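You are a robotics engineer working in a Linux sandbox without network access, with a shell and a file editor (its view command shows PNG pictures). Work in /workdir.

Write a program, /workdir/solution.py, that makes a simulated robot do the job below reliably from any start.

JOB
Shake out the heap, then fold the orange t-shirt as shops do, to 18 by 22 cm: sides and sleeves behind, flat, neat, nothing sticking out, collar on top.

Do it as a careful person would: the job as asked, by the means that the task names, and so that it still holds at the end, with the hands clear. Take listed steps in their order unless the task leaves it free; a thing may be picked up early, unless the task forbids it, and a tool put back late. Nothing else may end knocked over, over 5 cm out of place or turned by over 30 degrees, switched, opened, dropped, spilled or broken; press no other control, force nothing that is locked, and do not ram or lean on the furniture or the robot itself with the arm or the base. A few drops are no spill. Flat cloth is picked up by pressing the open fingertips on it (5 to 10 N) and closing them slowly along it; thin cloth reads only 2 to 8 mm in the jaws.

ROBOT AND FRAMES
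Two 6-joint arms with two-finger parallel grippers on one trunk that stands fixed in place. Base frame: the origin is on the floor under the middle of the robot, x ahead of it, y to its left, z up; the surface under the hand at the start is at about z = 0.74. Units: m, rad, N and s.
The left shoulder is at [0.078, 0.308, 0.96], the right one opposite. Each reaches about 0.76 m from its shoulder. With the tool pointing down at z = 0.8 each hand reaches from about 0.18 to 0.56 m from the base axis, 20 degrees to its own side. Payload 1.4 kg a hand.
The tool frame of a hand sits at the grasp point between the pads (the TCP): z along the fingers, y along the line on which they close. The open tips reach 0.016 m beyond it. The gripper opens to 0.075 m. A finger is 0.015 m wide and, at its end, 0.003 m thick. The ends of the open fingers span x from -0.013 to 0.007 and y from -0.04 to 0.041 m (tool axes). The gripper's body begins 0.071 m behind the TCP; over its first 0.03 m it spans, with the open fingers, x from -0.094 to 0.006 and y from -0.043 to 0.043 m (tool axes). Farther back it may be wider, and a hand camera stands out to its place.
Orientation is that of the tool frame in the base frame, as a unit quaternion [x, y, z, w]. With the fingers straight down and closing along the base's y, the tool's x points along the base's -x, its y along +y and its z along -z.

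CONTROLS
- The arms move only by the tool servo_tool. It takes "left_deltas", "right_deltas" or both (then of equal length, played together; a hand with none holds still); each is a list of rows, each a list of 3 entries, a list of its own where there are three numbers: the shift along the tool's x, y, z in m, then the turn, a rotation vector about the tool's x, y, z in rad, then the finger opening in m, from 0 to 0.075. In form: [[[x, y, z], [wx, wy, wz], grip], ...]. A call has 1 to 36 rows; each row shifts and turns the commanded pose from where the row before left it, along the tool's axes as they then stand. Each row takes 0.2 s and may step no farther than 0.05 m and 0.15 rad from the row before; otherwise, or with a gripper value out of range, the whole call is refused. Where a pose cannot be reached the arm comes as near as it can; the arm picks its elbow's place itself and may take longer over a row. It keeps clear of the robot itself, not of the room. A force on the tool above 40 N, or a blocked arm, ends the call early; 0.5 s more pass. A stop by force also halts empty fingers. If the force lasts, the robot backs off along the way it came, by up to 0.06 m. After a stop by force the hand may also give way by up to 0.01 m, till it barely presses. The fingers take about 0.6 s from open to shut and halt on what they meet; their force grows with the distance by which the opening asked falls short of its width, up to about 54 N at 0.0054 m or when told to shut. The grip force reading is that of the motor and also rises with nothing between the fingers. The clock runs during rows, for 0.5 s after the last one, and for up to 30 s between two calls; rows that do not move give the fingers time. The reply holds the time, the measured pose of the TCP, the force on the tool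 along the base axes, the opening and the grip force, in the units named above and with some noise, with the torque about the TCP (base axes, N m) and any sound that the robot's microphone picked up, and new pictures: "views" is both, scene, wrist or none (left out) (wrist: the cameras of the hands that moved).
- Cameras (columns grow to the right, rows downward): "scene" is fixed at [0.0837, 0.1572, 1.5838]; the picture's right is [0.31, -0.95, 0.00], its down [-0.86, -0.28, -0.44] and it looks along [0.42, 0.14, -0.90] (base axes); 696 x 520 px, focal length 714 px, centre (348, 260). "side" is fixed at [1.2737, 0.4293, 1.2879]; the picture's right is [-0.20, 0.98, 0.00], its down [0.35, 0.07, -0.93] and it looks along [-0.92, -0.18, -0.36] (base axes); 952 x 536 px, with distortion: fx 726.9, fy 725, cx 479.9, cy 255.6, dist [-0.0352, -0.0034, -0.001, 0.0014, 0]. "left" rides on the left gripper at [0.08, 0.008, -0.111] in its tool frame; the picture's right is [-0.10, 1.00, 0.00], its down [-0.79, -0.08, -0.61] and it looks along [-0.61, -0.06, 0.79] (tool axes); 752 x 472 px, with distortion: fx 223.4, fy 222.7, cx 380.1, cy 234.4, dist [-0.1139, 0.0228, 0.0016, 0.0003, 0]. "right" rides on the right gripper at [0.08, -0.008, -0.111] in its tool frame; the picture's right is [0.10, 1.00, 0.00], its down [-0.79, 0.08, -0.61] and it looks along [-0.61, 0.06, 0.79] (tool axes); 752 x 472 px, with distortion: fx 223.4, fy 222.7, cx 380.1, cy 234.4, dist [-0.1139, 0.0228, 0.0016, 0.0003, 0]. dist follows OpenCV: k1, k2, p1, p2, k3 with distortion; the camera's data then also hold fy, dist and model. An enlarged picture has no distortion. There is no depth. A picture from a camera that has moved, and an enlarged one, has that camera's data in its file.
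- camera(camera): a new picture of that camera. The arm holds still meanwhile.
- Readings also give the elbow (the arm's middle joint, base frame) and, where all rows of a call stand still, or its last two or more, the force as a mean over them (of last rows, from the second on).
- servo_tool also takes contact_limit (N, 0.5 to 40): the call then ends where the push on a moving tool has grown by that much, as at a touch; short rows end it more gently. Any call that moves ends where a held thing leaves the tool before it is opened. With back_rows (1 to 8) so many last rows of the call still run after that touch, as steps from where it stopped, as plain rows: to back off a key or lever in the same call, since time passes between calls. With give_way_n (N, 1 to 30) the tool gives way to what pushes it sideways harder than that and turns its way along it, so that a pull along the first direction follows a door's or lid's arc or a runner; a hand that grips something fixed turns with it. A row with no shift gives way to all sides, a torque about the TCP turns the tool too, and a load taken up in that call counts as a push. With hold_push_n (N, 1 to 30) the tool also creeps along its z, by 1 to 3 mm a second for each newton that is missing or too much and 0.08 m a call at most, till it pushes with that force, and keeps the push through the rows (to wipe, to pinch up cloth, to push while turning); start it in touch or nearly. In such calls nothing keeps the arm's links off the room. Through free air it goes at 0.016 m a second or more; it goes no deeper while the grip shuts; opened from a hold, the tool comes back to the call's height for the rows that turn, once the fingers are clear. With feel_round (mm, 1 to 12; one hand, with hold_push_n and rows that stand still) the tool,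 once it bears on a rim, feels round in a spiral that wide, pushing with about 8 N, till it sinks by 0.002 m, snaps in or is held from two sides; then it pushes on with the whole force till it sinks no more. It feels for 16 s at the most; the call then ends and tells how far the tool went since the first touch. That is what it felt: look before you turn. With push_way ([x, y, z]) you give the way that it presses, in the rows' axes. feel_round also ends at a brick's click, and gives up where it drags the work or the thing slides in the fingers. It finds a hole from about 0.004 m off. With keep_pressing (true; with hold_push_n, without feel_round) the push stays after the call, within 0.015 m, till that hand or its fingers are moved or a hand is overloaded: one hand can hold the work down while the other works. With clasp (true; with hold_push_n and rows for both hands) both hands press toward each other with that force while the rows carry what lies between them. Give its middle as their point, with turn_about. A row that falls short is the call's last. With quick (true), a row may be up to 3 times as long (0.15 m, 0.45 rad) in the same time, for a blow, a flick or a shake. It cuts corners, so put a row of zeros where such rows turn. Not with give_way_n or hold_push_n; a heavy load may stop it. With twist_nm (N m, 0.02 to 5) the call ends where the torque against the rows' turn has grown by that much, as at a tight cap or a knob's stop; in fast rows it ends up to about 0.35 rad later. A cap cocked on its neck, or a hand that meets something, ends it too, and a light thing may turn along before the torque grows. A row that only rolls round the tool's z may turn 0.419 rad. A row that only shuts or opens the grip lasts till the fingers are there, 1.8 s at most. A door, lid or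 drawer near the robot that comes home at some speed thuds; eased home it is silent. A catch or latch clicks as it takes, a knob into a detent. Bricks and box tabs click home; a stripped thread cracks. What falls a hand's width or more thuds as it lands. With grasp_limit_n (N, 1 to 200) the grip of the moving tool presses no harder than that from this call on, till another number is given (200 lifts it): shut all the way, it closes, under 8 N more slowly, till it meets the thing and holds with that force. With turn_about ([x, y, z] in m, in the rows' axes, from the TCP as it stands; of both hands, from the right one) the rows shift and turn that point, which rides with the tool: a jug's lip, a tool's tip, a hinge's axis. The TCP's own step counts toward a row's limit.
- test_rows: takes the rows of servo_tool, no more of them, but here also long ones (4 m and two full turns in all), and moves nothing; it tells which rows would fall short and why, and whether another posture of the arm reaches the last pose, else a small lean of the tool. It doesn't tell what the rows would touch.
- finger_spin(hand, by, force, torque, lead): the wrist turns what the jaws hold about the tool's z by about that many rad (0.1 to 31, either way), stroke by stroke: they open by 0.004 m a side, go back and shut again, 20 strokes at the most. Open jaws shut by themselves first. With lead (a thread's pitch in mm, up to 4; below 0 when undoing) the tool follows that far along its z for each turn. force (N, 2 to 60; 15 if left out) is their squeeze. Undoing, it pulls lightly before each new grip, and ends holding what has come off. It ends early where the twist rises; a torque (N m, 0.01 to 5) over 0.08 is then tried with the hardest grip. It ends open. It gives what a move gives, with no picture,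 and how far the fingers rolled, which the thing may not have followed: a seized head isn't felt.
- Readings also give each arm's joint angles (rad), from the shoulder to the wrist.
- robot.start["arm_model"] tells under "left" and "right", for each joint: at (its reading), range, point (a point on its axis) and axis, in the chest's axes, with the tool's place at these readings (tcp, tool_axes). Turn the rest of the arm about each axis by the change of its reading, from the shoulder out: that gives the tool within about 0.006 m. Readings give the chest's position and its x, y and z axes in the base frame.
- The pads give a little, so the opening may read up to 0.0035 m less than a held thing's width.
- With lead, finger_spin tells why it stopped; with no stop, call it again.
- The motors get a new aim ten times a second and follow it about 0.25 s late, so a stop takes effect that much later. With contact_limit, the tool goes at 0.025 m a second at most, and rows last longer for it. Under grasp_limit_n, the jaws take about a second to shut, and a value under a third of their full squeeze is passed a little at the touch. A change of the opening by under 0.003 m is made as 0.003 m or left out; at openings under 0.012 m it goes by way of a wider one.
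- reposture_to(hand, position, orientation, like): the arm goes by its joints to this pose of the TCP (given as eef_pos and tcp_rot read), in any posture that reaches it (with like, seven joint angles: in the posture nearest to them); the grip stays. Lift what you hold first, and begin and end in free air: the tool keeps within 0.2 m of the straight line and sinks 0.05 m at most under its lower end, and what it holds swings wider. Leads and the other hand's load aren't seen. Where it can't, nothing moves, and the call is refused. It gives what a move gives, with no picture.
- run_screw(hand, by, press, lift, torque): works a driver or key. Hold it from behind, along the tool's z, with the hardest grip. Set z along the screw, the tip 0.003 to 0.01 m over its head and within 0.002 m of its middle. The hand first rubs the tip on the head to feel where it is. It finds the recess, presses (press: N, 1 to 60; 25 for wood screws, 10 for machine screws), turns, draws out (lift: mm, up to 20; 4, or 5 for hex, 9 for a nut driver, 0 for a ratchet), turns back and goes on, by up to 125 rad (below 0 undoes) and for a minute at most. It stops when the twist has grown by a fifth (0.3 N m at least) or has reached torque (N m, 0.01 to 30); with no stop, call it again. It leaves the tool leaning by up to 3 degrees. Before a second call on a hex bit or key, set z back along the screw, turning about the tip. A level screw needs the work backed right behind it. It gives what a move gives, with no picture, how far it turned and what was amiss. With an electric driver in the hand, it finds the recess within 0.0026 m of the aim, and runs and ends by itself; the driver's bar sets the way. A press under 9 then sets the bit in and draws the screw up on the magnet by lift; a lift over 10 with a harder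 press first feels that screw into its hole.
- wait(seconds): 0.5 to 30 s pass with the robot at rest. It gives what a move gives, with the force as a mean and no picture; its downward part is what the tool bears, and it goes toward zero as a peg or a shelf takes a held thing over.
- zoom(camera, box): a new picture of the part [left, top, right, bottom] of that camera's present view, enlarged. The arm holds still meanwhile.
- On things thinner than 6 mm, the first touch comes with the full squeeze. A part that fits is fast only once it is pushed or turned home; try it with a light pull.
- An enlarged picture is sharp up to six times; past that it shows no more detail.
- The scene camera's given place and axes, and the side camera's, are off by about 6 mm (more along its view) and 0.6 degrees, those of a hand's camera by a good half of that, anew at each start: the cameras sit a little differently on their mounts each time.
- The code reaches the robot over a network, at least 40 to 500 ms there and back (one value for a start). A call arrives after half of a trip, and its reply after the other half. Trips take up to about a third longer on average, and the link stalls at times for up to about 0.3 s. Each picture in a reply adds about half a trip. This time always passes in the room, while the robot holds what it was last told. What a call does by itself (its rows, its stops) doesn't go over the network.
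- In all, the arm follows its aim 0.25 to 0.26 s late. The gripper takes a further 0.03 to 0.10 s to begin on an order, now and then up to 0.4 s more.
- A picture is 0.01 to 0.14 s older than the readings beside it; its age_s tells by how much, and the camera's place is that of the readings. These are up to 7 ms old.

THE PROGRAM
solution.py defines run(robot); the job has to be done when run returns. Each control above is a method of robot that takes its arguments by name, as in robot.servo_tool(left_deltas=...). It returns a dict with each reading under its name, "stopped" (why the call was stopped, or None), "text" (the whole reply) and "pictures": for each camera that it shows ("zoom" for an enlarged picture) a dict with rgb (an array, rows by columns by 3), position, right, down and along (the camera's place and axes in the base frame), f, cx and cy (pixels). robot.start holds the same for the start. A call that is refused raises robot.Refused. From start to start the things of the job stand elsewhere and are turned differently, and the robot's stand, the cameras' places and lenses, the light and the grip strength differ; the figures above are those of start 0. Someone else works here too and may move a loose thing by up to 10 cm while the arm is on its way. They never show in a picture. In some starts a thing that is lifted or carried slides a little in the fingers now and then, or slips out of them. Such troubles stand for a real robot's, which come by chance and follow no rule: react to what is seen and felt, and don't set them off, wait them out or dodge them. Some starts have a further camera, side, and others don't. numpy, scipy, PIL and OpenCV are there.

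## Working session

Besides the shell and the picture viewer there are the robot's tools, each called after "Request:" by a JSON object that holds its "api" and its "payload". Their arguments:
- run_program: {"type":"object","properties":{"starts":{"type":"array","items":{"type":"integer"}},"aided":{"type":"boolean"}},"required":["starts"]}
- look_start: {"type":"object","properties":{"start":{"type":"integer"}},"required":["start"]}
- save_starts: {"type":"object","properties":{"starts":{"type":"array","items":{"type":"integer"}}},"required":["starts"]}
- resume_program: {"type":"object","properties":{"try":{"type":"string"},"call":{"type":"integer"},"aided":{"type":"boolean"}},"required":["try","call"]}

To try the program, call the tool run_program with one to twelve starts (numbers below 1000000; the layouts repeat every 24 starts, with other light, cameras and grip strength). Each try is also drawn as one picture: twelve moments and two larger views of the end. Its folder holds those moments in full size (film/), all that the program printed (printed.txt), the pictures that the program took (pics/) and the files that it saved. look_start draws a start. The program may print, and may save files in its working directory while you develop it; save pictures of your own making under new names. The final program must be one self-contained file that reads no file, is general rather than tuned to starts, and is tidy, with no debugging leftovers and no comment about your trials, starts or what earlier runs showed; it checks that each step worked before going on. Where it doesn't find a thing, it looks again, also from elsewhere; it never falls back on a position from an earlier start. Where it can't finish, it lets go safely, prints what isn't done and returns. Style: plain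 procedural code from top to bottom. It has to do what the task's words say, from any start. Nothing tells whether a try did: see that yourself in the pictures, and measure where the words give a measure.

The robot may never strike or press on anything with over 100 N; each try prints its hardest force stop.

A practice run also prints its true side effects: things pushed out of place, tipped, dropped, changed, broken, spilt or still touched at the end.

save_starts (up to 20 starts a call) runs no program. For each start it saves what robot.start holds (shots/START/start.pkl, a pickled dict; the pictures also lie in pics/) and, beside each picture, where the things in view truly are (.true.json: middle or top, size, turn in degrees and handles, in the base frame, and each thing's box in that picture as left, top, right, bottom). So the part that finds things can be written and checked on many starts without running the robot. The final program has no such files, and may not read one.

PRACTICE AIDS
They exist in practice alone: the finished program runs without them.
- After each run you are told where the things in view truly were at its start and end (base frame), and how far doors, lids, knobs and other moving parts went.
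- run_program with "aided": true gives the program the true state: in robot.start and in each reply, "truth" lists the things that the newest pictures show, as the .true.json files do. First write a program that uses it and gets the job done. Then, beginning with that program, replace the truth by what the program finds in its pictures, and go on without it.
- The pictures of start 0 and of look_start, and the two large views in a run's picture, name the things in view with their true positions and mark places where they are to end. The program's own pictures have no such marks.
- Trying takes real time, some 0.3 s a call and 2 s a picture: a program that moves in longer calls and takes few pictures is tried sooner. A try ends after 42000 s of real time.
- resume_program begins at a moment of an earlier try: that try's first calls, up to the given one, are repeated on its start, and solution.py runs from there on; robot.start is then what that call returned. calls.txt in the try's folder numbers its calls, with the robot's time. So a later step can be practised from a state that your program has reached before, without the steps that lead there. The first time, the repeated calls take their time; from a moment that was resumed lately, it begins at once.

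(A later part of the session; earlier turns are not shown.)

Request:
{"api": "run_program", "payload": {"starts": [112,113,114,115,116,117,118,119,120,121,122,123], "aided": true}}

```text
start 112: the program ran to its end; ended at 275 s after 112 calls; force stops 0; side effects: none; picture: runs/031_start112/film.png
truly, at the start (base frame, m): orange t-shirt middle [0.473, 0.269, 0.772], its own corners (two of the hem, then the upper outer ends) [[0.394, 0.265, 0.741], [0.466, 0.274, 0.741], [0.522, 0.171, 0.741], [0.418, 0.346, 0.741]], the middle of its top edge [0.557, 0.247, 0.745], 21% lying open; red mailer left wall top middle [0.39, -0.293, 0.741], turned to 0.0 degrees (shut 90.0, open 0.0); red mailer left outer wall middle [0.39, -0.329, 0.741], turned to -0.0 degrees (shut 90.0, open 0.0); red mailer left inner wall middle [0.39, -0.258, 0.741], turned to 0.0 degrees (shut 90.0, open 0.0); red mailer left back ear middle [0.475, -0.341, 0.741], turned to 0.0 degrees (shut 90.0, open 0.0); red mailer left front ear middle [0.305, -0.341, 0.741], turned to -0.0 degrees (shut 90.0, open 0.0); red mailer middle [0.39, -0.45, 0.741], turned -90.0 degrees; red mailer back wall middle [0.477, -0.45, 0.741], turned to -0.0 degrees (shut 90.0, open 0.0); red mailer left lid wing middle [0.561, -0.349, 0.741], turned to 0.0 degrees (shut 90.0, open 0.0); red mailer front wall middle [0.304, -0.45, 0.741], turned to 0.0 degrees (shut 90.0, open 0.0); red mailer lid middle [0.561, -0.45, 0.741], turned to -0.0 degrees (shut 90.0, open 0.0); red mailer right back ear middle [0.475, -0.559, 0.741], turned to 0.0 degrees (shut 90.0, open 0.0); red mailer right outer wall middle [0.39, -0.571, 0.741], turned to -0.0 degrees (shut 90.0, open 0.0); red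 mailer right front ear middle [0.305, -0.559, 0.741], turned to -0.0 degrees (shut 90.0, open 0.0); red mailer tuck flap middle [0.643, -0.45, 0.741], turned to -0.0 degrees (shut 90.0, open 0.0); red mailer right lid wing middle [0.561, -0.551, 0.741], turned to 0.0 degrees (shut 90.0, open 0.0)
truly, at the end (base frame, m): orange t-shirt middle [0.326, -0.029, 0.754], its own corners (two of the hem, then the upper outer ends) [[0.391, -0.142, 0.754], [0.277, -0.112, 0.746], [0.388, -0.051, 0.771], [0.315, -0.029, 0.752]], the middle of its top edge [0.319, -0.133, 0.744], 26% lying open; red mailer left inner wall middle [0.39, -0.258, 0.741], turned to 0.0 degrees (shut 90.0, open 0.0); red mailer left wall top middle [0.39, -0.293, 0.741], turned to 0.0 degrees (shut 90.0, open 0.0); red mailer left outer wall middle [0.39, -0.329, 0.741], turned to -0.0 degrees (shut 90.0, open 0.0); red mailer left front ear middle [0.305, -0.341, 0.741], turned to -0.0 degrees (shut 90.0, open 0.0); red mailer left back ear middle [0.475, -0.341, 0.741], turned to 0.0 degrees (shut 90.0, open 0.0)
truly, parts that move: red mailer left wall top turns from 90 (shut) to 0 (open) degrees: 0 at the start, 0 to 0 on the way, 0 at the end; red mailer left outer wall turns from 90 (shut) to 0 (open) degrees: -0 at the start, -0 to -0 on the way, -0 at the end; red mailer left inner wall turns from 90 (shut) to 0 (open) degrees: 0 at the start, 0 to 0 on the way, 0 at the end; red mailer left back ear turns from 90 (shut) to 0 (open) degrees: 0 at the start, 0 to 0 on the way, 0 at the end; red mailer left front ear turns from 90 (shut) to 0 (open) degrees: -0 at the start, -0 to -0 on the way, -0 at the end; red mailer back wall turns from 90 (shut) to 0 (open) degrees: -0 at the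 start, -0 to -0 on the way, -0 at the end; red mailer left lid wing turns from 90 (shut) to 0 (open) degrees: 0 at the start, 0 to 0 on the way, 0 at the end; red mailer front wall turns from 90 (shut) to 0 (open) degrees: 0 at the start, 0 to 0 on the way, 0 at the end
The shirt is folded to 0.19 by 0.23 m.

start 113: the program ran to its end; ended at 231 s after 89 calls; force stops 0; side effects: none; picture: runs/031_start113/film.png
truly, at the start (base frame, m): orange t-shirt middle [0.373, 0.319, 0.772], its own corners (two of the hem, then the upper outer ends) [[0.294, 0.315, 0.741], [0.366, 0.324, 0.741], [0.422, 0.221, 0.741], [0.318, 0.396, 0.741]], the middle of its top edge [0.457, 0.297, 0.745], 21% lying open; red mailer left back ear middle [0.375, -0.291, 0.741], turned to 0.0 degrees (shut 90.0, open 0.0); red mailer left lid wing middle [0.461, -0.299, 0.741], turned to 0.0 degrees (shut 90.0, open 0.0); red mailer back wall middle [0.377, -0.4, 0.741], turned to -0.0 degrees (shut 90.0, open 0.0); red mailer left outer wall middle [0.29, -0.279, 0.741], turned to -0.0 degrees (shut 90.0, open 0.0); red mailer lid middle [0.461, -0.4, 0.741], turned to -0.0 degrees (shut 90.0, open 0.0); red mailer left wall top middle [0.29, -0.243, 0.741], turned to 0.0 degrees (shut 90.0, open 0.0); red mailer left inner wall middle [0.29, -0.208, 0.741], turned to 0.0 degrees (shut 90.0, open 0.0); red mailer middle [0.29, -0.4, 0.741], turned -90.0 degrees; red mailer tuck flap middle [0.543, -0.4, 0.741], turned to -0.0 degrees (shut 90.0, open 0.0); red mailer left front ear middle [0.205, -0.291, 0.741], turned to -0.0 degrees (shut 90.0, open 0.0); red mailer right back ear middle [0.375, -0.509, 0.741], turned to 0.0 degrees (shut 90.0, open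 0.0); red mailer right lid wing middle [0.461, -0.501, 0.741], turned to 0.0 degrees (shut 90.0, open 0.0); red mailer front wall middle [0.204, -0.4, 0.741], turned to 0.0 degrees (shut 90.0, open 0.0); red mailer right outer wall middle [0.29, -0.521, 0.741], turned to -0.0 degrees (shut 90.0, open 0.0); leaflet middle [0.679, -0.43, 0.873], turned -90.0 degrees
truly, at the end (base frame, m): orange t-shirt middle [0.324, -0.02, 0.753], its own corners (two of the hem, then the upper outer ends) [[0.381, -0.132, 0.76], [0.259, -0.097, 0.746], [0.38, -0.055, 0.764], [0.294, -0.028, 0.748]], the middle of its top edge [0.312, -0.132, 0.746], 28% lying open; red mailer left inner wall middle [0.29, -0.208, 0.741], turned to 0.0 degrees (shut 90.0, open 0.0); red mailer left wall top middle [0.29, -0.243, 0.741], turned to 0.0 degrees (shut 90.0, open 0.0); red mailer left outer wall middle [0.29, -0.279, 0.741], turned to -0.0 degrees (shut 90.0, open 0.0); red mailer left back ear middle [0.375, -0.291, 0.741], turned to 0.0 degrees (shut 90.0, open 0.0); enamel basin middle [0.618, -0.012, 0.78], turned -84.0 degrees; red mailer left lid wing middle [0.461, -0.299, 0.741], turned to 0.0 degrees (shut 90.0, open 0.0)
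truly, parts that move: red mailer left back ear turns from 90 (shut) to 0 (open) degrees: 0 at the start, 0 to 0 on the way, 0 at the end; red mailer left lid wing turns from 90 (shut) to 0 (open) degrees: 0 at the start, 0 to 0 on the way, 0 at the end; red mailer back wall turns from 90 (shut) to 0 (open) degrees: -0 at the start, -0 to -0 on the way, -0 at the end; red mailer left outer wall turns from 90 (shut) to 0 (open) degrees: -0 at the start, -0 to -0 on the way, -0 at the end; red mailer lid turns from 90 (shut) to 0 (open) degrees: -0 at the start, -0 to -0 on the way, -0 at the end; red mailer left wall top turns from 90 (shut) to 0 (open) degrees: 0 at the start, 0 to 0 on the way, 0 at the end; red mailer left inner wall turns from 90 (shut) to 0 (open) degrees: 0 at the start, 0 to 0 on the way, 0 at the end; red mailer tuck flap turns from 90 (shut) to 0 (open) degrees: -0 at the start, -0 to -0 on the way, -0 at the end
The shirt is folded to 0.19 by 0.22 m.

start 114: the program ran to its end; ended at 215 s after 90 calls; force stops 0; side effects: none; picture: runs/031_start114/film.png
truly, at the start (base frame, m): orange t-shirt middle [0.373, 0.319, 0.772], its own corners (two of the hem, then the upper outer ends) [[0.294, 0.315, 0.741], [0.366, 0.324, 0.741], [0.422, 0.221, 0.741], [0.318, 0.396, 0.741]], the middle of its top edge [0.457, 0.297, 0.745], 21% lying open; red mailer left inner wall middle [0.29, -0.208, 0.741], turned to 0.0 degrees (shut 90.0, open 0.0); red mailer left wall top middle [0.29, -0.243, 0.741], turned to 0.0 degrees (shut 90.0, open 0.0); red mailer left outer wall middle [0.29, -0.279, 0.741], turned to -0.0 degrees (shut 90.0, open 0.0); red mailer left front ear middle [0.205, -0.291, 0.741], turned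 to -0.0 degrees (shut 90.0, open 0.0); red mailer left back ear middle [0.375, -0.291, 0.741], turned to 0.0 degrees (shut 90.0, open 0.0); enamel basin middle [0.631, 0.022, 0.78], turned -88.0 degrees; red mailer left lid wing middle [0.461, -0.299, 0.741], turned to 0.0 degrees (shut 90.0, open 0.0)
truly, at the end (base frame, m): orange t-shirt middle [0.323, -0.029, 0.753], its own corners (two of the hem, then the upper outer ends) [[0.384, -0.134, 0.759], [0.276, -0.116, 0.749], [0.373, -0.06, 0.754], [0.271, -0.055, 0.75]], the middle of its top edge [0.316, -0.134, 0.758], 27% lying open; red mailer left inner wall middle [0.29, -0.208, 0.741], turned to 0.0 degrees (shut 90.0, open 0.0); red mailer left wall top middle [0.29, -0.243, 0.741], turned to 0.0 degrees (shut 90.0, open 0.0); red mailer left outer wall middle [0.29, -0.279, 0.741], turned to -0.0 degrees (shut 90.0, open 0.0); red mailer left back ear middle [0.375, -0.291, 0.741], turned to 0.0 degrees (shut 90.0, open 0.0); enamel basin middle [0.631, 0.022, 0.78], turned -88.0 degrees; red mailer left front ear middle [0.205, -0.291, 0.741], turned to -0.0 degrees (shut 90.0, open 0.0); red mailer left lid wing middle [0.461, -0.299, 0.741], turned to 0.0 degrees (shut 90.0, open 0.0)
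truly, parts that move: red mailer left inner wall turns from 90 (shut) to 0 (open) degrees: 0 at the start, 0 to 0 on the way, 0 at the end; red mailer left wall top turns from 90 (shut) to 0 (open) degrees: 0 at the start, 0 to 0 on the way, 0 at the end; red mailer left outer wall turns from 90 (shut) to 0 (open) degrees: -0 at the start, -0 to -0 on the way, -0 at the end; red mailer left front ear turns from 90 (shut) to 0 (open) degrees: -0 at the start, -0 to -0 on the way, -0 at the end; red mailer left back ear turns from 90 (shut) to 0 (open) degrees: 0 at the start, 0 to 0 on the way, 0 at the end; red mailer left lid wing turns from 90 (shut) to 0 (open) degrees: 0 at the start, 0 to 0 on the way, 0 at the end; red mailer back wall turns from 90 (shut) to 0 (open) degrees: -0 at the start, -0 to -0 on the way, -0 at the end; red mailer front wall turns from 90 (shut) to 0 (open) degrees: 0 at the start, 0 to 0 on the way, 0 at the end
The shirt is folded to 0.19 by 0.22 m.

start 115: the program ran to its end; ended at 218 s after 95 calls; force stops 0; side effects: none; picture: runs/031_start115/film.png
truly, at the start (base frame, m): orange t-shirt middle [0.373, 0.319, 0.772], its own corners (two of the hem, then the upper outer ends) [[0.294, 0.315, 0.741], [0.366, 0.324, 0.741], [0.422, 0.221, 0.741], [0.318, 0.396, 0.741]], the middle of its top edge [0.457, 0.297, 0.745], 21% lying open; red mailer left back ear middle [0.375, -0.291, 0.741], turned to 0.0 degrees (shut 90.0, open 0.0); red mailer left lid wing middle [0.461, -0.299, 0.741], turned to 0.0 degrees (shut 90.0, open 0.0); red mailer back wall middle [0.377, -0.4, 0.741], turned to -0.0 degrees (shut 90.0, open 0.0); red mailer left outer wall middle [0.29, -0.279, 0.741], turned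 to -0.0 degrees (shut 90.0, open 0.0); red mailer left wall top middle [0.29, -0.243, 0.741], turned to 0.0 degrees (shut 90.0, open 0.0); red mailer lid middle [0.461, -0.4, 0.741], turned to -0.0 degrees (shut 90.0, open 0.0); red mailer left inner wall middle [0.29, -0.208, 0.741], turned to 0.0 degrees (shut 90.0, open 0.0); red mailer middle [0.29, -0.4, 0.741], turned -90.0 degrees; red mailer tuck flap middle [0.543, -0.4, 0.741], turned to -0.0 degrees (shut 90.0, open 0.0); red mailer left front ear middle [0.205, -0.291, 0.741], turned to -0.0 degrees (shut 90.0, open 0.0); red mailer right back ear middle [0.375, -0.509, 0.741], turned to 0.0 degrees (shut 90.0, open 0.0); red mailer right lid wing middle [0.461, -0.501, 0.741], turned to 0.0 degrees (shut 90.0, open 0.0); red mailer front wall middle [0.204, -0.4, 0.741], turned to 0.0 degrees (shut 90.0, open 0.0); red mailer right outer wall middle [0.29, -0.521, 0.741], turned to -0.0 degrees (shut 90.0, open 0.0); red mailer right wall top middle [0.29, -0.557, 0.741], turned to 0.0 degrees (shut 90.0, open 0.0)
truly, at the end (base frame, m): orange t-shirt middle [0.333, -0.014, 0.751], its own corners (two of the hem, then the upper outer ends) [[0.412, -0.127, 0.751], [0.278, -0.107, 0.746], [0.399, -0.028, 0.758], [0.298, -0.039, 0.748]], the middle of its top edge [0.332, -0.109, 0.748], 28% lying open; red mailer left inner wall middle [0.29, -0.208, 0.741], turned to 0.0 degrees (shut 90.0, open 0.0); red mailer left wall top middle [0.29, -0.243, 0.741], turned to 0.0 degrees (shut 90.0, open 0.0); enamel basin middle [0.594, -0.006, 0.78], turned -78.0 degrees; red mailer left outer wall middle [0.29, -0.279, 0.741], turned to -0.0 degrees (shut 90.0, open 0.0); red mailer left back ear middle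 [0.375, -0.291, 0.741], turned to 0.0 degrees (shut 90.0, open 0.0); red mailer left front ear middle [0.205, -0.291, 0.741], turned to -0.0 degrees (shut 90.0, open 0.0); red mailer left lid wing middle [0.461, -0.299, 0.741], turned to 0.0 degrees (shut 90.0, open 0.0)
truly, parts that move: red mailer left back ear turns from 90 (shut) to 0 (open) degrees: 0 at the start, 0 to 0 on the way, 0 at the end; red mailer left lid wing turns from 90 (shut) to 0 (open) degrees: 0 at the start, 0 to 0 on the way, 0 at the end; red mailer back wall turns from 90 (shut) to 0 (open) degrees: -0 at the start, -0 to -0 on the way, -0 at the end; red mailer left outer wall turns from 90 (shut) to 0 (open) degrees: -0 at the start, -0 to -0 on the way, -0 at the end; red mailer left wall top turns from 90 (shut) to 0 (open) degrees: 0 at the start, 0 to 0 on the way, 0 at the end; red mailer lid turns from 90 (shut) to 0 (open) degrees: -0 at the start, -0 to -0 on the way, -0 at the end; red mailer left inner wall turns from 90 (shut) to 0 (open) degrees: 0 at the start, 0 to 0 on the way, 0 at the end; red mailer tuck flap turns from 90 (shut) to 0 (open) degrees: -0 at the start, -0 to -0 on the way, -0 at the end
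The shirt is folded to 0.20 by 0.22 m.

start 116: the program ran to its end; ended at 219 s after 88 calls; force stops 0; side effects: none; picture: runs/031_start116/film.png
truly, at the start (base frame, m): orange t-shirt middle [0.367, 0.251, 0.772], its own corners (two of the hem, then the upper outer ends) [[0.446, 0.255, 0.741], [0.374, 0.246, 0.741], [0.318, 0.349, 0.741], [0.422, 0.174, 0.741]], the middle of its top edge [0.283, 0.273, 0.745], 20% lying open; red mailer left inner wall middle [0.29, -0.258, 0.741], turned to 0.0 degrees (shut 90.0, open 0.0); red mailer left wall top middle [0.29, -0.293, 0.741], turned to 0.0 degrees (shut 90.0, open 0.0); enamel basin middle [0.616, -0.065, 0.78], turned -86.0 degrees; red mailer left outer wall middle [0.29, -0.329, 0.741], turned to -0.0 degrees (shut 90.0, open 0.0)
truly, at the end (base frame, m): orange t-shirt middle [0.326, -0.035, 0.753], its own corners (two of the hem, then the upper outer ends) [[0.382, -0.114, 0.745], [0.304, -0.114, 0.752], [0.378, -0.077, 0.764], [0.323, -0.05, 0.747]], the middle of its top edge [0.307, -0.143, 0.759], 27% lying open; red mailer left inner wall middle [0.29, -0.258, 0.741], turned to 0.0 degrees (shut 90.0, open 0.0); enamel basin middle [0.616, -0.065, 0.78], turned -86.0 degrees; red mailer left lid wing middle [0.461, -0.349, 0.741], turned to 0.0 degrees (shut 90.0, open 0.0)
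truly, parts that move: red mailer left inner wall turns from 90 (shut) to 0 (open) degrees: 0 at the start, 0 to 0 on the way, 0 at the end; red mailer left wall top turns from 90 (shut) to 0 (open) degrees: 0 at the start, 0 to 0 on the way, 0 at the end; red mailer left outer wall turns from 90 (shut) to 0 (open) degrees: -0 at the start, -0 to -0 on the way, -0 at the end; red mailer left back ear turns from 90 (shut) to 0 (open) degrees: 0 at the start, 0 to 0 on the way, 0 at the end; red mailer left front ear turns from 90 (shut) to 0 (open) degrees: -0 at the start, -0 to -0 on the way, -0 at the end; red mailer left lid wing turns from 90 (shut) to 0 (open) degrees: 0 at the start, 0 to 0 on the way, 0 at the end; red mailer back wall turns from 90 (shut) to 0 (open) degrees: -0 at the start, -0 to -0 on the way, -0 at the end; red mailer front wall turns from 90 (shut) to 0 (open) degrees: 0 at the start, 0 to 0 on the way, 0 at the end
The shirt is folded to 0.20 by 0.23 m.

start 117: the program ran to its end; ended at 195 s after 77 calls; force stops 0; side effects: none; picture: runs/031_start117/film.png
truly, at the start (base frame, m): orange t-shirt middle [0.417, 0.251, 0.772], its own corners (two of the hem, then the upper outer ends) [[0.496, 0.255, 0.741], [0.424, 0.246, 0.741], [0.368, 0.349, 0.741], [0.472, 0.174, 0.741]], the middle of its top edge [0.333, 0.273, 0.745], 20% lying open; red mailer left inner wall middle [0.34, -0.258, 0.741], turned to 0.0 degrees (shut 90.0, open 0.0); red mailer left wall top middle [0.34, -0.293, 0.741], turned to 0.0 degrees (shut 90.0, open 0.0); red mailer left outer wall middle [0.34, -0.329, 0.741], turned to -0.0 degrees (shut 90.0, open 0.0); red mailer left front ear middle [0.255, -0.341, 0.741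], turned to -0.0 degrees (shut 90.0, open 0.0)
truly, at the end (base frame, m): orange t-shirt middle [0.334, -0.026, 0.752], its own corners (two of the hem, then the upper outer ends) [[0.394, -0.132, 0.757], [0.282, -0.115, 0.749], [0.397, -0.059, 0.757], [0.292, -0.033, 0.75]], the middle of its top edge [0.325, -0.129, 0.745], 28% lying open; red mailer left inner wall middle [0.34, -0.258, 0.741], turned to 0.0 degrees (shut 90.0, open 0.0); red mailer left wall top middle [0.34, -0.293, 0.741], turned to 0.0 degrees (shut 90.0, open 0.0); red mailer left outer wall middle [0.34, -0.329, 0.741], turned to -0.0 degrees (shut 90.0, open 0.0); red mailer left front ear middle [0.255, -0.341, 0.741], turned to -0.0 degrees (shut 90.0, open 0.0); red mailer left back ear middle [0.425, -0.341, 0.741], turned to 0.0 degrees (shut 90.0, open 0.0); enamel basin middle [0.69, -0.09, 0.78], turned -90.0 degrees; red mailer left lid wing middle [0.511, -0.349, 0.741], turned to 0.0 degrees (shut 90.0, open 0.0)
truly, parts that move: red mailer left inner wall turns from 90 (shut) to 0 (open) degrees: 0 at the start, 0 to 0 on the way, 0 at the end; red mailer left wall top turns from 90 (shut) to 0 (open) degrees: 0 at the start, 0 to 0 on the way, 0 at the end; red mailer left outer wall turns from 90 (shut) to 0 (open) degrees: -0 at the start, -0 to -0 on the way, -0 at the end; red mailer left front ear turns from 90 (shut) to 0 (open) degrees: -0 at the start, -0 to -0 on the way, -0 at the end; red mailer left back ear turns from 90 (shut) to 0 (open) degrees: 0 at the start, 0 to 0 on the way, 0 at the end; red mailer left lid wing turns from 90 (shut) to 0 (open) degrees: 0 at the start, 0 to 0 on the way, 0 at the end; red mailer front wall turns from 90 (shut)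 to 0 (open) degrees: 0 at the start, 0 to 0 on the way, 0 at the end; red mailer back wall turns from 90 (shut) to 0 (open) degrees: -0 at the start, -0 to -0 on the way, -0 at the end
The shirt is folded to 0.20 by 0.22 m.

start 118: the program ran to its end; ended at 270 s after 117 calls; force stops 0; side effects: boat tee is still touched; picture: runs/031_start118/film.png
truly, at the start (base frame, m): orange t-shirt middle [0.373, 0.269, 0.772], its own corners (two of the hem, then the upper outer ends) [[0.294, 0.265, 0.741], [0.366, 0.274, 0.741], [0.422, 0.171, 0.741], [0.318, 0.346, 0.741]], the middle of its top edge [0.457, 0.247, 0.745], 21% lying open; red mailer left inner wall middle [0.29, -0.258, 0.741], turned to 0.0 degrees (shut 90.0, open 0.0); enamel basin middle [0.602, -0.046, 0.78], turned -76.0 degrees; red mailer left wall top middle [0.29, -0.293, 0.741], turned to 0.0 degrees (shut 90.0, open 0.0); red mailer left outer wall middle [0.29, -0.329, 0.741], turned to -0.0 degrees (shut 90.0, open 0.0); red mailer left front ear middle [0.205, -0.341, 0.741], turned to -0.0 degrees (shut 90.0, open 0.0)
truly, at the end (base frame, m): orange t-shirt middle [0.408, 0.109, 0.767], its own corners (two of the hem, then the upper outer ends) [[0.434, 0.247, 0.765], [0.478, 0.289, 0.746], [0.247, 0.144, 0.741], [0.422, -0.039, 0.84]], the middle of its top edge [0.345, -0.062, 0.744], 47% lying open; enamel basin middle [0.602, -0.046, 0.78], turned -76.0 degrees; red mailer left inner wall middle [0.29, -0.258, 0.741], turned to 0.0 degrees (shut 90.0, open 0.0); red mailer left wall top middle [0.29, -0.293, 0.741], turned to 0.0 degrees (shut 90.0, open 0.0); red mailer left outer wall middle [0.29, -0.329, 0.741], turned to -0.0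 degrees (shut 90.0, open 0.0); red mailer left front ear middle [0.205, -0.341, 0.741], turned to -0.0 degrees (shut 90.0, open 0.0); red mailer middle [0.29, -0.45, 0.741], turned -90.0 degrees
truly, parts that move: red mailer left inner wall turns from 90 (shut) to 0 (open) degrees: 0 at the start, 0 to 0 on the way, 0 at the end; red mailer left wall top turns from 90 (shut) to 0 (open) degrees: 0 at the start, 0 to 0 on the way, 0 at the end; red mailer left outer wall turns from 90 (shut) to 0 (open) degrees: -0 at the start, -0 to -0 on the way, -0 at the end; red mailer left front ear turns from 90 (shut) to 0 (open) degrees: -0 at the start, -0 to -0 on the way, -0 at the end; red mailer left back ear turns from 90 (shut) to 0 (open) degrees: 0 at the start, 0 to 0 on the way, 0 at the end; red mailer left lid wing turns from 90 (shut) to 0 (open) degrees: 0 at the start, 0 to 0 on the way, 0 at the end; red mailer back wall turns from 90 (shut) to 0 (open) degrees: -0 at the start, -0 to -0 on the way, -0 at the end; red mailer front wall turns from 90 (shut) to 0 (open) degrees: 0 at the start, 0 to 0 on the way, 0 at the end

start 119: the program ran to its end; ended at 280 s after 101 calls; force stops 0; side effects: none; picture: runs/031_start119/film.png
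truly, at the start (base frame, m): orange t-shirt middle [0.367, 0.351, 0.772], its own corners (two of the hem, then the upper outer ends) [[0.446, 0.355, 0.741], [0.374, 0.346, 0.741], [0.318, 0.449, 0.741], [0.422, 0.274, 0.741]], the middle of its top edge [0.283, 0.373, 0.745], 20% lying open; red mailer left inner wall middle [0.29, -0.158, 0.741], turned to 0.0 degrees (shut 90.0, open 0.0); red mailer left wall top middle [0.29, -0.193, 0.741], turned to 0.0 degrees (shut 90.0, open 0.0); red mailer left outer wall middle [0.29, -0.229, 0.741], turned to -0.0 degrees (shut 90.0, open 0.0); red mailer left front ear middle [0.205, -0.241, 0.741], turned to -0.0 degrees (shut 90.0, open 0.0); red mailer left back ear middle [0.375, -0.241, 0.741], turned to 0.0 degrees (shut 90.0, open 0.0); enamel basin middle [0.598, 0.039, 0.78], turned -81.0 degrees; red mailer left lid wing middle [0.461, -0.249, 0.741], turned to 0.0 degrees (shut 90.0, open 0.0); red mailer middle [0.29, -0.35, 0.741], turned -90.0 degrees; red mailer front wall middle [0.204, -0.35, 0.741], turned to 0.0 degrees (shut 90.0, open 0.0); red mailer back wall middle [0.377, -0.35, 0.741], turned to -0.0 degrees (shut 90.0, open 0.0)
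truly, at the end (base frame, m): orange t-shirt middle [0.347, 0.428, 0.745], its own corners (two of the hem, then the upper outer ends) [[0.31, 0.205, 0.747], [0.453, 0.213, 0.742], [0.533, 0.527, 0.741], [0.397, 0.545, 0.753]], the middle of its top edge [0.293, 0.618, 0.742], 70% lying open; red mailer left inner wall middle [0.29, -0.158, 0.741], turned to 0.0 degrees (shut 90.0, open 0.0); enamel basin middle [0.598, 0.039, 0.78], turned -81.0 degrees; red mailer left wall top middle [0.29, -0.193, 0.741], turned to 0.0 degrees (shut 90.0, open 0.0); red mailer left outer wall middle [0.29, -0.229, 0.741], turned to -0.0 degrees (shut 90.0, open 0.0); red mailer left front ear middle [0.205, -0.241, 0.741], turned to -0.0 degrees (shut 90.0, open 0.0); red mailer left back ear middle [0.375, -0.241, 0.741], turned to 0.0 degrees (shut 90.0, open 0.0)
truly, parts that move: red mailer left inner wall turns from 90 (shut) to 0 (open) degrees: 0 at the start, 0 to 0 on the way, 0 at the end; red mailer left wall top turns from 90 (shut) to 0 (open) degrees: 0 at the start, 0 to 0 on the way, 0 at the end; red mailer left outer wall turns from 90 (shut) to 0 (open) degrees: -0 at the start, -0 to -0 on the way, -0 at the end; red mailer left front ear turns from 90 (shut) to 0 (open) degrees: -0 at the start, -0 to -0 on the way, -0 at the end; red mailer left back ear turns from 90 (shut) to 0 (open) degrees: 0 at the start, 0 to 0 on the way, 0 at the end; red mailer left lid wing turns from 90 (shut) to 0 (open) degrees: 0 at the start, 0 to 0 on the way, 0 at the end; red mailer front wall turns from 90 (shut) to 0 (open) degrees: 0 at the start, 0 to 0 on the way, 0 at the end; red mailer back wall turns from 90 (shut) to 0 (open) degrees: -0 at the start, -0 to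 -0 on the way, -0 at the end

start 120: the program ran to its end; ended at 208 s after 81 calls; force stops 0; side effects: none; picture: runs/031_start120/film.png
truly, at the start (base frame, m): orange t-shirt middle [0.417, 0.351, 0.772], its own corners (two of the hem, then the upper outer ends) [[0.496, 0.355, 0.741], [0.424, 0.346, 0.741], [0.368, 0.449, 0.741], [0.472, 0.274, 0.741]], the middle of its top edge [0.333, 0.373, 0.745], 20% lying open; red mailer left inner wall middle [0.34, -0.158, 0.741], turned to 0.0 degrees (shut 90.0, open 0.0); red mailer left wall top middle [0.34, -0.193, 0.741], turned to 0.0 degrees (shut 90.0, open 0.0); red mailer left outer wall middle [0.34, -0.229, 0.741], turned to -0.0 degrees (shut 90.0, open 0.0); red mailer left front ear middle [0.255, -0.241, 0.741], turned to -0.0 degrees (shut 90.0, open 0.0); red mailer left back ear middle [0.425, -0.241, 0.741], turned to 0.0 degrees (shut 90.0, open 0.0); red mailer left lid wing middle [0.511, -0.249, 0.741], turned to 0.0 degrees (shut 90.0, open 0.0); red mailer front wall middle [0.254, -0.35, 0.741], turned to 0.0 degrees (shut 90.0, open 0.0); enamel basin middle [0.654, 0.015, 0.78], turned -88.0 degrees; red mailer middle [0.34, -0.35, 0.741], turned -90.0 degrees
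truly, at the end (base frame, m): orange t-shirt middle [0.331, -0.011, 0.753], its own corners (two of the hem, then the upper outer ends) [[0.424, -0.121, 0.745], [0.29, -0.101, 0.746], [0.384, -0.026, 0.758], [0.288, -0.018, 0.749]], the middle of its top edge [0.332, -0.093, 0.75], 29% lying open; red mailer left inner wall middle [0.34, -0.158, 0.741], turned to 0.0 degrees (shut 90.0, open 0.0); red mailer left wall top middle [0.34, -0.193, 0.741], turned to 0.0 degrees (shut 90.0, open 0.0); red mailer left outer wall middle [0.34, -0.229, 0.741], turned to -0.0 degrees (shut 90.0, open 0.0); red mailer left front ear middle [0.255, -0.241, 0.741], turned to -0.0 degrees (shut 90.0, open 0.0); red mailer left back ear middle [0.425, -0.241, 0.741], turned to 0.0 degrees (shut 90.0, open 0.0); red mailer left lid wing middle [0.511, -0.249, 0.741], turned to 0.0 degrees (shut 90.0, open 0.0); enamel basin middle [0.654, 0.015, 0.78], turned -88.0 degrees; red mailer middle [0.34, -0.35, 0.741], turned -90.0 degrees; red mailer front wall middle [0.254, -0.35, 0.741], turned to -0.0 degrees (shut 90.0, open 0.0)
truly, parts that move: red mailer left inner wall turns from 90 (shut) to 0 (open) degrees: 0 at the start, 0 to 0 on the way, 0 at the end; red mailer left wall top turns from 90 (shut) to 0 (open) degrees: 0 at the start, 0 to 0 on the way, 0 at the end; red mailer left outer wall turns from 90 (shut) to 0 (open) degrees: -0 at the start, -0 to -0 on the way, -0 at the end; red mailer left front ear turns from 90 (shut) to 0 (open) degrees: -0 at the start, -0 to -0 on the way, -0 at the end; red mailer left back ear turns from 90 (shut) to 0 (open) degrees: 0 at the start, 0 to 0 on the way, 0 at the end; red mailer left lid wing turns from 90 (shut) to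 0 (open) degrees: 0 at the start, 0 to 0 on the way, 0 at the end; red mailer front wall turns from 90 (shut) to 0 (open) degrees: 0 at the start, 0 to 0 on the way, -0 at the end; red mailer back wall turns from 90 (shut) to 0 (open) degrees: -0 at the start, -0 to -0 on the way, -0 at the end

start 121: the program ran to its end; ended at 223 s after 89 calls; force stops 0; side effects: none; picture: runs/031_start121/film.png
truly, at the start (base frame, m): orange t-shirt middle [0.373, 0.269, 0.772], its own corners (two of the hem, then the upper outer ends) [[0.294, 0.265, 0.741], [0.366, 0.274, 0.741], [0.422, 0.171, 0.741], [0.318, 0.346, 0.741]], the middle of its top edge [0.457, 0.247, 0.745], 21% lying open; red mailer left inner wall middle [0.29, -0.258, 0.741], turned to 0.0 degrees (shut 90.0, open 0.0); red mailer left wall top middle [0.29, -0.293, 0.741], turned to 0.0 degrees (shut 90.0, open 0.0); red mailer left outer wall middle [0.29, -0.329, 0.741], turned to -0.0 degrees (shut 90.0, open 0.0); enamel basin middle [0.627, -0.062, 0.78], turned -95.0 degrees; red mailer left front ear middle [0.205, -0.341, 0.741], turned to -0.0 degrees (shut 90.0, open 0.0); red mailer left back ear middle [0.375, -0.341, 0.741], turned to 0.0 degrees (shut 90.0, open 0.0)
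truly, at the end (base frame, m): orange t-shirt middle [0.335, -0.012, 0.753], its own corners (two of the hem, then the upper outer ends) [[0.394, -0.132, 0.756], [0.304, -0.12, 0.757], [0.398, -0.037, 0.762], [0.309, -0.017, 0.755]], the middle of its top edge [0.338, -0.117, 0.747], 28% lying open; red mailer left inner wall middle [0.29, -0.258, 0.741], turned to 0.0 degrees (shut 90.0, open 0.0); red mailer left wall top middle [0.29, -0.293, 0.741], turned to 0.0 degrees (shut 90.0, open 0.0); enamel basin middle [0.627, -0.062, 0.78], turned -95.0 degrees; red mailer left outer wall middle [0.29, -0.329, 0.741], turned to -0.0 degrees (shut 90.0, open 0.0); red mailer left back ear middle [0.375, -0.341, 0.741], turned to 0.0 degrees (shut 90.0, open 0.0); red mailer left front ear middle [0.205, -0.341, 0.741], turned to -0.0 degrees (shut 90.0, open 0.0); red mailer left lid wing middle [0.461, -0.349, 0.741], turned to 0.0 degrees (shut 90.0, open 0.0)
truly, parts that move: red mailer left inner wall turns from 90 (shut) to 0 (open) degrees: 0 at the start, 0 to 0 on the way, 0 at the end; red mailer left wall top turns from 90 (shut) to 0 (open) degrees: 0 at the start, 0 to 0 on the way, 0 at the end; red mailer left outer wall turns from 90 (shut) to 0 (open) degrees: -0 at the start, -0 to -0 on the way, -0 at the end; red mailer left front ear turns from 90 (shut) to 0 (open) degrees: -0 at the start, -0 to -0 on the way, -0 at the end; red mailer left back ear turns from 90 (shut) to 0 (open) degrees: 0 at the start, 0 to 0 on the way, 0 at the end; red mailer left lid wing turns from 90 (shut) to 0 (open) degrees: 0 at the start, 0 to 0 on the way, 0 at the end; red mailer back wall turns from 90 (shut) to 0 (open) degrees: -0 at the start, -0 to -0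 on the way, -0 at the end; red mailer front wall turns from 90 (shut) to 0 (open) degrees: 0 at the start, 0 to 0 on the way, 0 at the end
The shirt is folded to 0.19 by 0.23 m.

start 122: the program ran to its end; ended at 211 s after 89 calls; force stops 0; side effects: none; picture: runs/031_start122/film.png
truly, at the start (base frame, m): orange t-shirt middle [0.373, 0.369, 0.772], its own corners (two of the hem, then the upper outer ends) [[0.294, 0.365, 0.741], [0.366, 0.374, 0.741], [0.422, 0.271, 0.741], [0.318, 0.446, 0.741]], the middle of its top edge [0.457, 0.347, 0.745], 21% lying open; red mailer back wall middle [0.377, -0.35, 0.741], turned to -0.0 degrees (shut 90.0, open 0.0); red mailer left back ear middle [0.375, -0.241, 0.741], turned to 0.0 degrees (shut 90.0, open 0.0); red mailer lid middle [0.461, -0.35, 0.741], turned to -0.0 degrees (shut 90.0, open 0.0); red mailer left lid wing middle [0.461, -0.249, 0.741], turned to 0.0 degrees (shut 90.0, open 0.0); red mailer middle [0.29, -0.35, 0.741], turned -90.0 degrees; red mailer left outer wall middle [0.29, -0.229, 0.741], turned to -0.0 degrees (shut 90.0, open 0.0); red mailer left wall top middle [0.29, -0.193, 0.741], turned to 0.0 degrees (shut 90.0, open 0.0); red mailer tuck flap middle [0.543, -0.35, 0.741], turned to -0.0 degrees (shut 90.0, open 0.0); red mailer right back ear middle [0.375, -0.459, 0.741], turned to 0.0 degrees (shut 90.0, open 0.0); red mailer right lid wing middle [0.461, -0.451, 0.741], turned to 0.0 degrees (shut 90.0, open 0.0); red mailer left inner wall middle [0.29, -0.158, 0.741], turned to 0.0 degrees (shut 90.0, open 0.0); red mailer front wall middle [0.204, -0.35, 0.741], turned to 0.0 degrees (shut 90.0, open 0.0); red mailer right outer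 wall middle [0.29, -0.471, 0.741], turned to -0.0 degrees (shut 90.0, open 0.0); red mailer left front ear middle [0.205, -0.241, 0.741], turned to -0.0 degrees (shut 90.0, open 0.0); red mailer right wall top middle [0.29, -0.507, 0.741], turned to 0.0 degrees (shut 90.0, open 0.0)
truly, at the end (base frame, m): orange t-shirt middle [0.324, -0.022, 0.752], its own corners (two of the hem, then the upper outer ends) [[0.39, -0.135, 0.756], [0.273, -0.118, 0.748], [0.385, -0.052, 0.763], [0.28, -0.028, 0.749]], the middle of its top edge [0.326, -0.127, 0.752], 27% lying open; red mailer left inner wall middle [0.29, -0.158, 0.741], turned to 0.0 degrees (shut 90.0, open 0.0); red mailer left wall top middle [0.29, -0.193, 0.741], turned to 0.0 degrees (shut 90.0, open 0.0); red mailer left outer wall middle [0.29, -0.229, 0.741], turned to -0.0 degrees (shut 90.0, open 0.0); red mailer left back ear middle [0.375, -0.241, 0.741], turned to 0.0 degrees (shut 90.0, open 0.0); red mailer left front ear middle [0.205, -0.241, 0.741], turned to -0.0 degrees (shut 90.0, open 0.0); red mailer left lid wing middle [0.461, -0.249, 0.741], turned to 0.0 degrees (shut 90.0, open 0.0); enamel basin middle [0.61, 0.021, 0.78], turned -79.0 degrees; red mailer middle [0.29, -0.35, 0.741], turned -90.0 degrees; red mailer back wall middle [0.377, -0.35, 0.741], turned to -0.0 degrees (shut 90.0, open 0.0); red mailer front wall middle [0.204, -0.35, 0.741], turned to -0.0 degrees (shut 90.0, open 0.0); red mailer lid middle [0.461, -0.35, 0.741], turned to 0.0 degrees (shut 90.0, open 0.0)
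truly, parts that move: red mailer back wall turns from 90 (shut) to 0 (open) degrees: -0 at the start, -0 to -0 on the way, -0 at the end; red mailer left back ear turns from 90 (shut) to 0 (open) degrees: 0 at the start, 0 to 0 on the way, 0 at the end; red mailer lid turns from 90 (shut) to 0 (open) degrees: -0 at the start, -0 to -0 on the way, 0 at the end; red mailer left lid wing turns from 90 (shut) to 0 (open) degrees: 0 at the start, 0 to 0 on the way, 0 at the end; red mailer left outer wall turns from 90 (shut) to 0 (open) degrees: -0 at the start, -0 to -0 on the way, -0 at the end; red mailer left wall top turns from 90 (shut) to 0 (open) degrees: 0 at the start, 0 to 0 on the way, 0 at the end; red mailer tuck flap turns from 90 (shut) to 0 (open) degrees: -0 at the start, -0 to -0 on the way, 0 at the end; red mailer right back ear turns from 90 (shut) to 0 (open) degrees: 0 at the start, 0 to 0 on the way, 0 at the end
The shirt is folded to 0.19 by 0.22 m.

start 123: the program ran to its end; ended at 200 s after 81 calls; force stops 0; side effects: none; picture: runs/031_start123/film.png
truly, at the start (base frame, m): orange t-shirt middle [0.367, 0.351, 0.772], its own corners (two of the hem, then the upper outer ends) [[0.446, 0.355, 0.741], [0.374, 0.346, 0.741], [0.318, 0.449, 0.741], [0.422, 0.274, 0.741]], the middle of its top edge [0.283, 0.373, 0.745], 20% lying open; red mailer left inner wall middle [0.29, -0.158, 0.741], turned to 0.0 degrees (shut 90.0, open 0.0); red mailer left wall top middle [0.29, -0.193, 0.741], turned to 0.0 degrees (shut 90.0, open 0.0); red mailer left outer wall middle [0.29, -0.229, 0.741], turned to -0.0 degrees (shut 90.0, open 0.0); red mailer left front ear middle [0.205, -0.241, 0.741], turned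 to -0.0 degrees (shut 90.0, open 0.0); red mailer left back ear middle [0.375, -0.241, 0.741], turned to 0.0 degrees (shut 90.0, open 0.0); red mailer left lid wing middle [0.461, -0.249, 0.741], turned to 0.0 degrees (shut 90.0, open 0.0); enamel basin middle [0.62, 0.03, 0.78], turned -86.0 degrees; red mailer middle [0.29, -0.35, 0.741], turned -90.0 degrees; red mailer front wall middle [0.204, -0.35, 0.741], turned to 0.0 degrees (shut 90.0, open 0.0); red mailer back wall middle [0.377, -0.35, 0.741], turned to -0.0 degrees (shut 90.0, open 0.0)
truly, at the end (base frame, m): orange t-shirt middle [0.322, -0.022, 0.752], its own corners (two of the hem, then the upper outer ends) [[0.395, -0.136, 0.757], [0.271, -0.118, 0.747], [0.378, -0.036, 0.753], [0.302, -0.006, 0.754]], the middle of its top edge [0.315, -0.123, 0.748], 28% lying open; red mailer left inner wall middle [0.29, -0.158, 0.741], turned to 0.0 degrees (shut 90.0, open 0.0); red mailer left wall top middle [0.29, -0.193, 0.741], turned to 0.0 degrees (shut 90.0, open 0.0); red mailer left outer wall middle [0.29, -0.229, 0.741], turned to -0.0 degrees (shut 90.0, open 0.0); red mailer left back ear middle [0.375, -0.241, 0.741], turned to 0.0 degrees (shut 90.0, open 0.0); red mailer left front ear middle [0.205, -0.241, 0.741], turned to -0.0 degrees (shut 90.0, open 0.0); red mailer left lid wing middle [0.461, -0.249, 0.741], turned to 0.0 degrees (shut 90.0, open 0.0); enamel basin middle [0.62, 0.03, 0.78], turned -86.0 degrees; red mailer middle [0.29, -0.35, 0.741], turned -90.0 degrees; red mailer back wall middle [0.377, -0.35, 0.741], turned to -0.0 degrees (shut 90.0, open 0.0); red mailer lid middle [0.461, -0.35, 0.741], turned to 0.0 degrees (shut 90.0, open 0.0); red mailer front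 wall middle [0.204, -0.35, 0.741], turned to -0.0 degrees (shut 90.0, open 0.0)
truly, parts that move: red mailer left inner wall turns from 90 (shut) to 0 (open) degrees: 0 at the start, 0 to 0 on the way, 0 at the end; red mailer left wall top turns from 90 (shut) to 0 (open) degrees: 0 at the start, 0 to 0 on the way, 0 at the end; red mailer left outer wall turns from 90 (shut) to 0 (open) degrees: -0 at the start, -0 to -0 on the way, -0 at the end; red mailer left front ear turns from 90 (shut) to 0 (open) degrees: -0 at the start, -0 to -0 on the way, -0 at the end; red mailer left back ear turns from 90 (shut) to 0 (open) degrees: 0 at the start, 0 to 0 on the way, 0 at the end; red mailer left lid wing turns from 90 (shut) to 0 (open) degrees: 0 at the start, 0 to 0 on the way, 0 at the end; red mailer front wall turns from 90 (shut) to 0 (open) degrees: 0 at the start, 0 to 0 on the way, -0 at the end; red mailer back wall turns from 90 (shut) to 0 (open) degrees: -0 at the start, -0 to -0 on the way, -0 at the end
The shirt is folded to 0.20 by 0.22 m.
```

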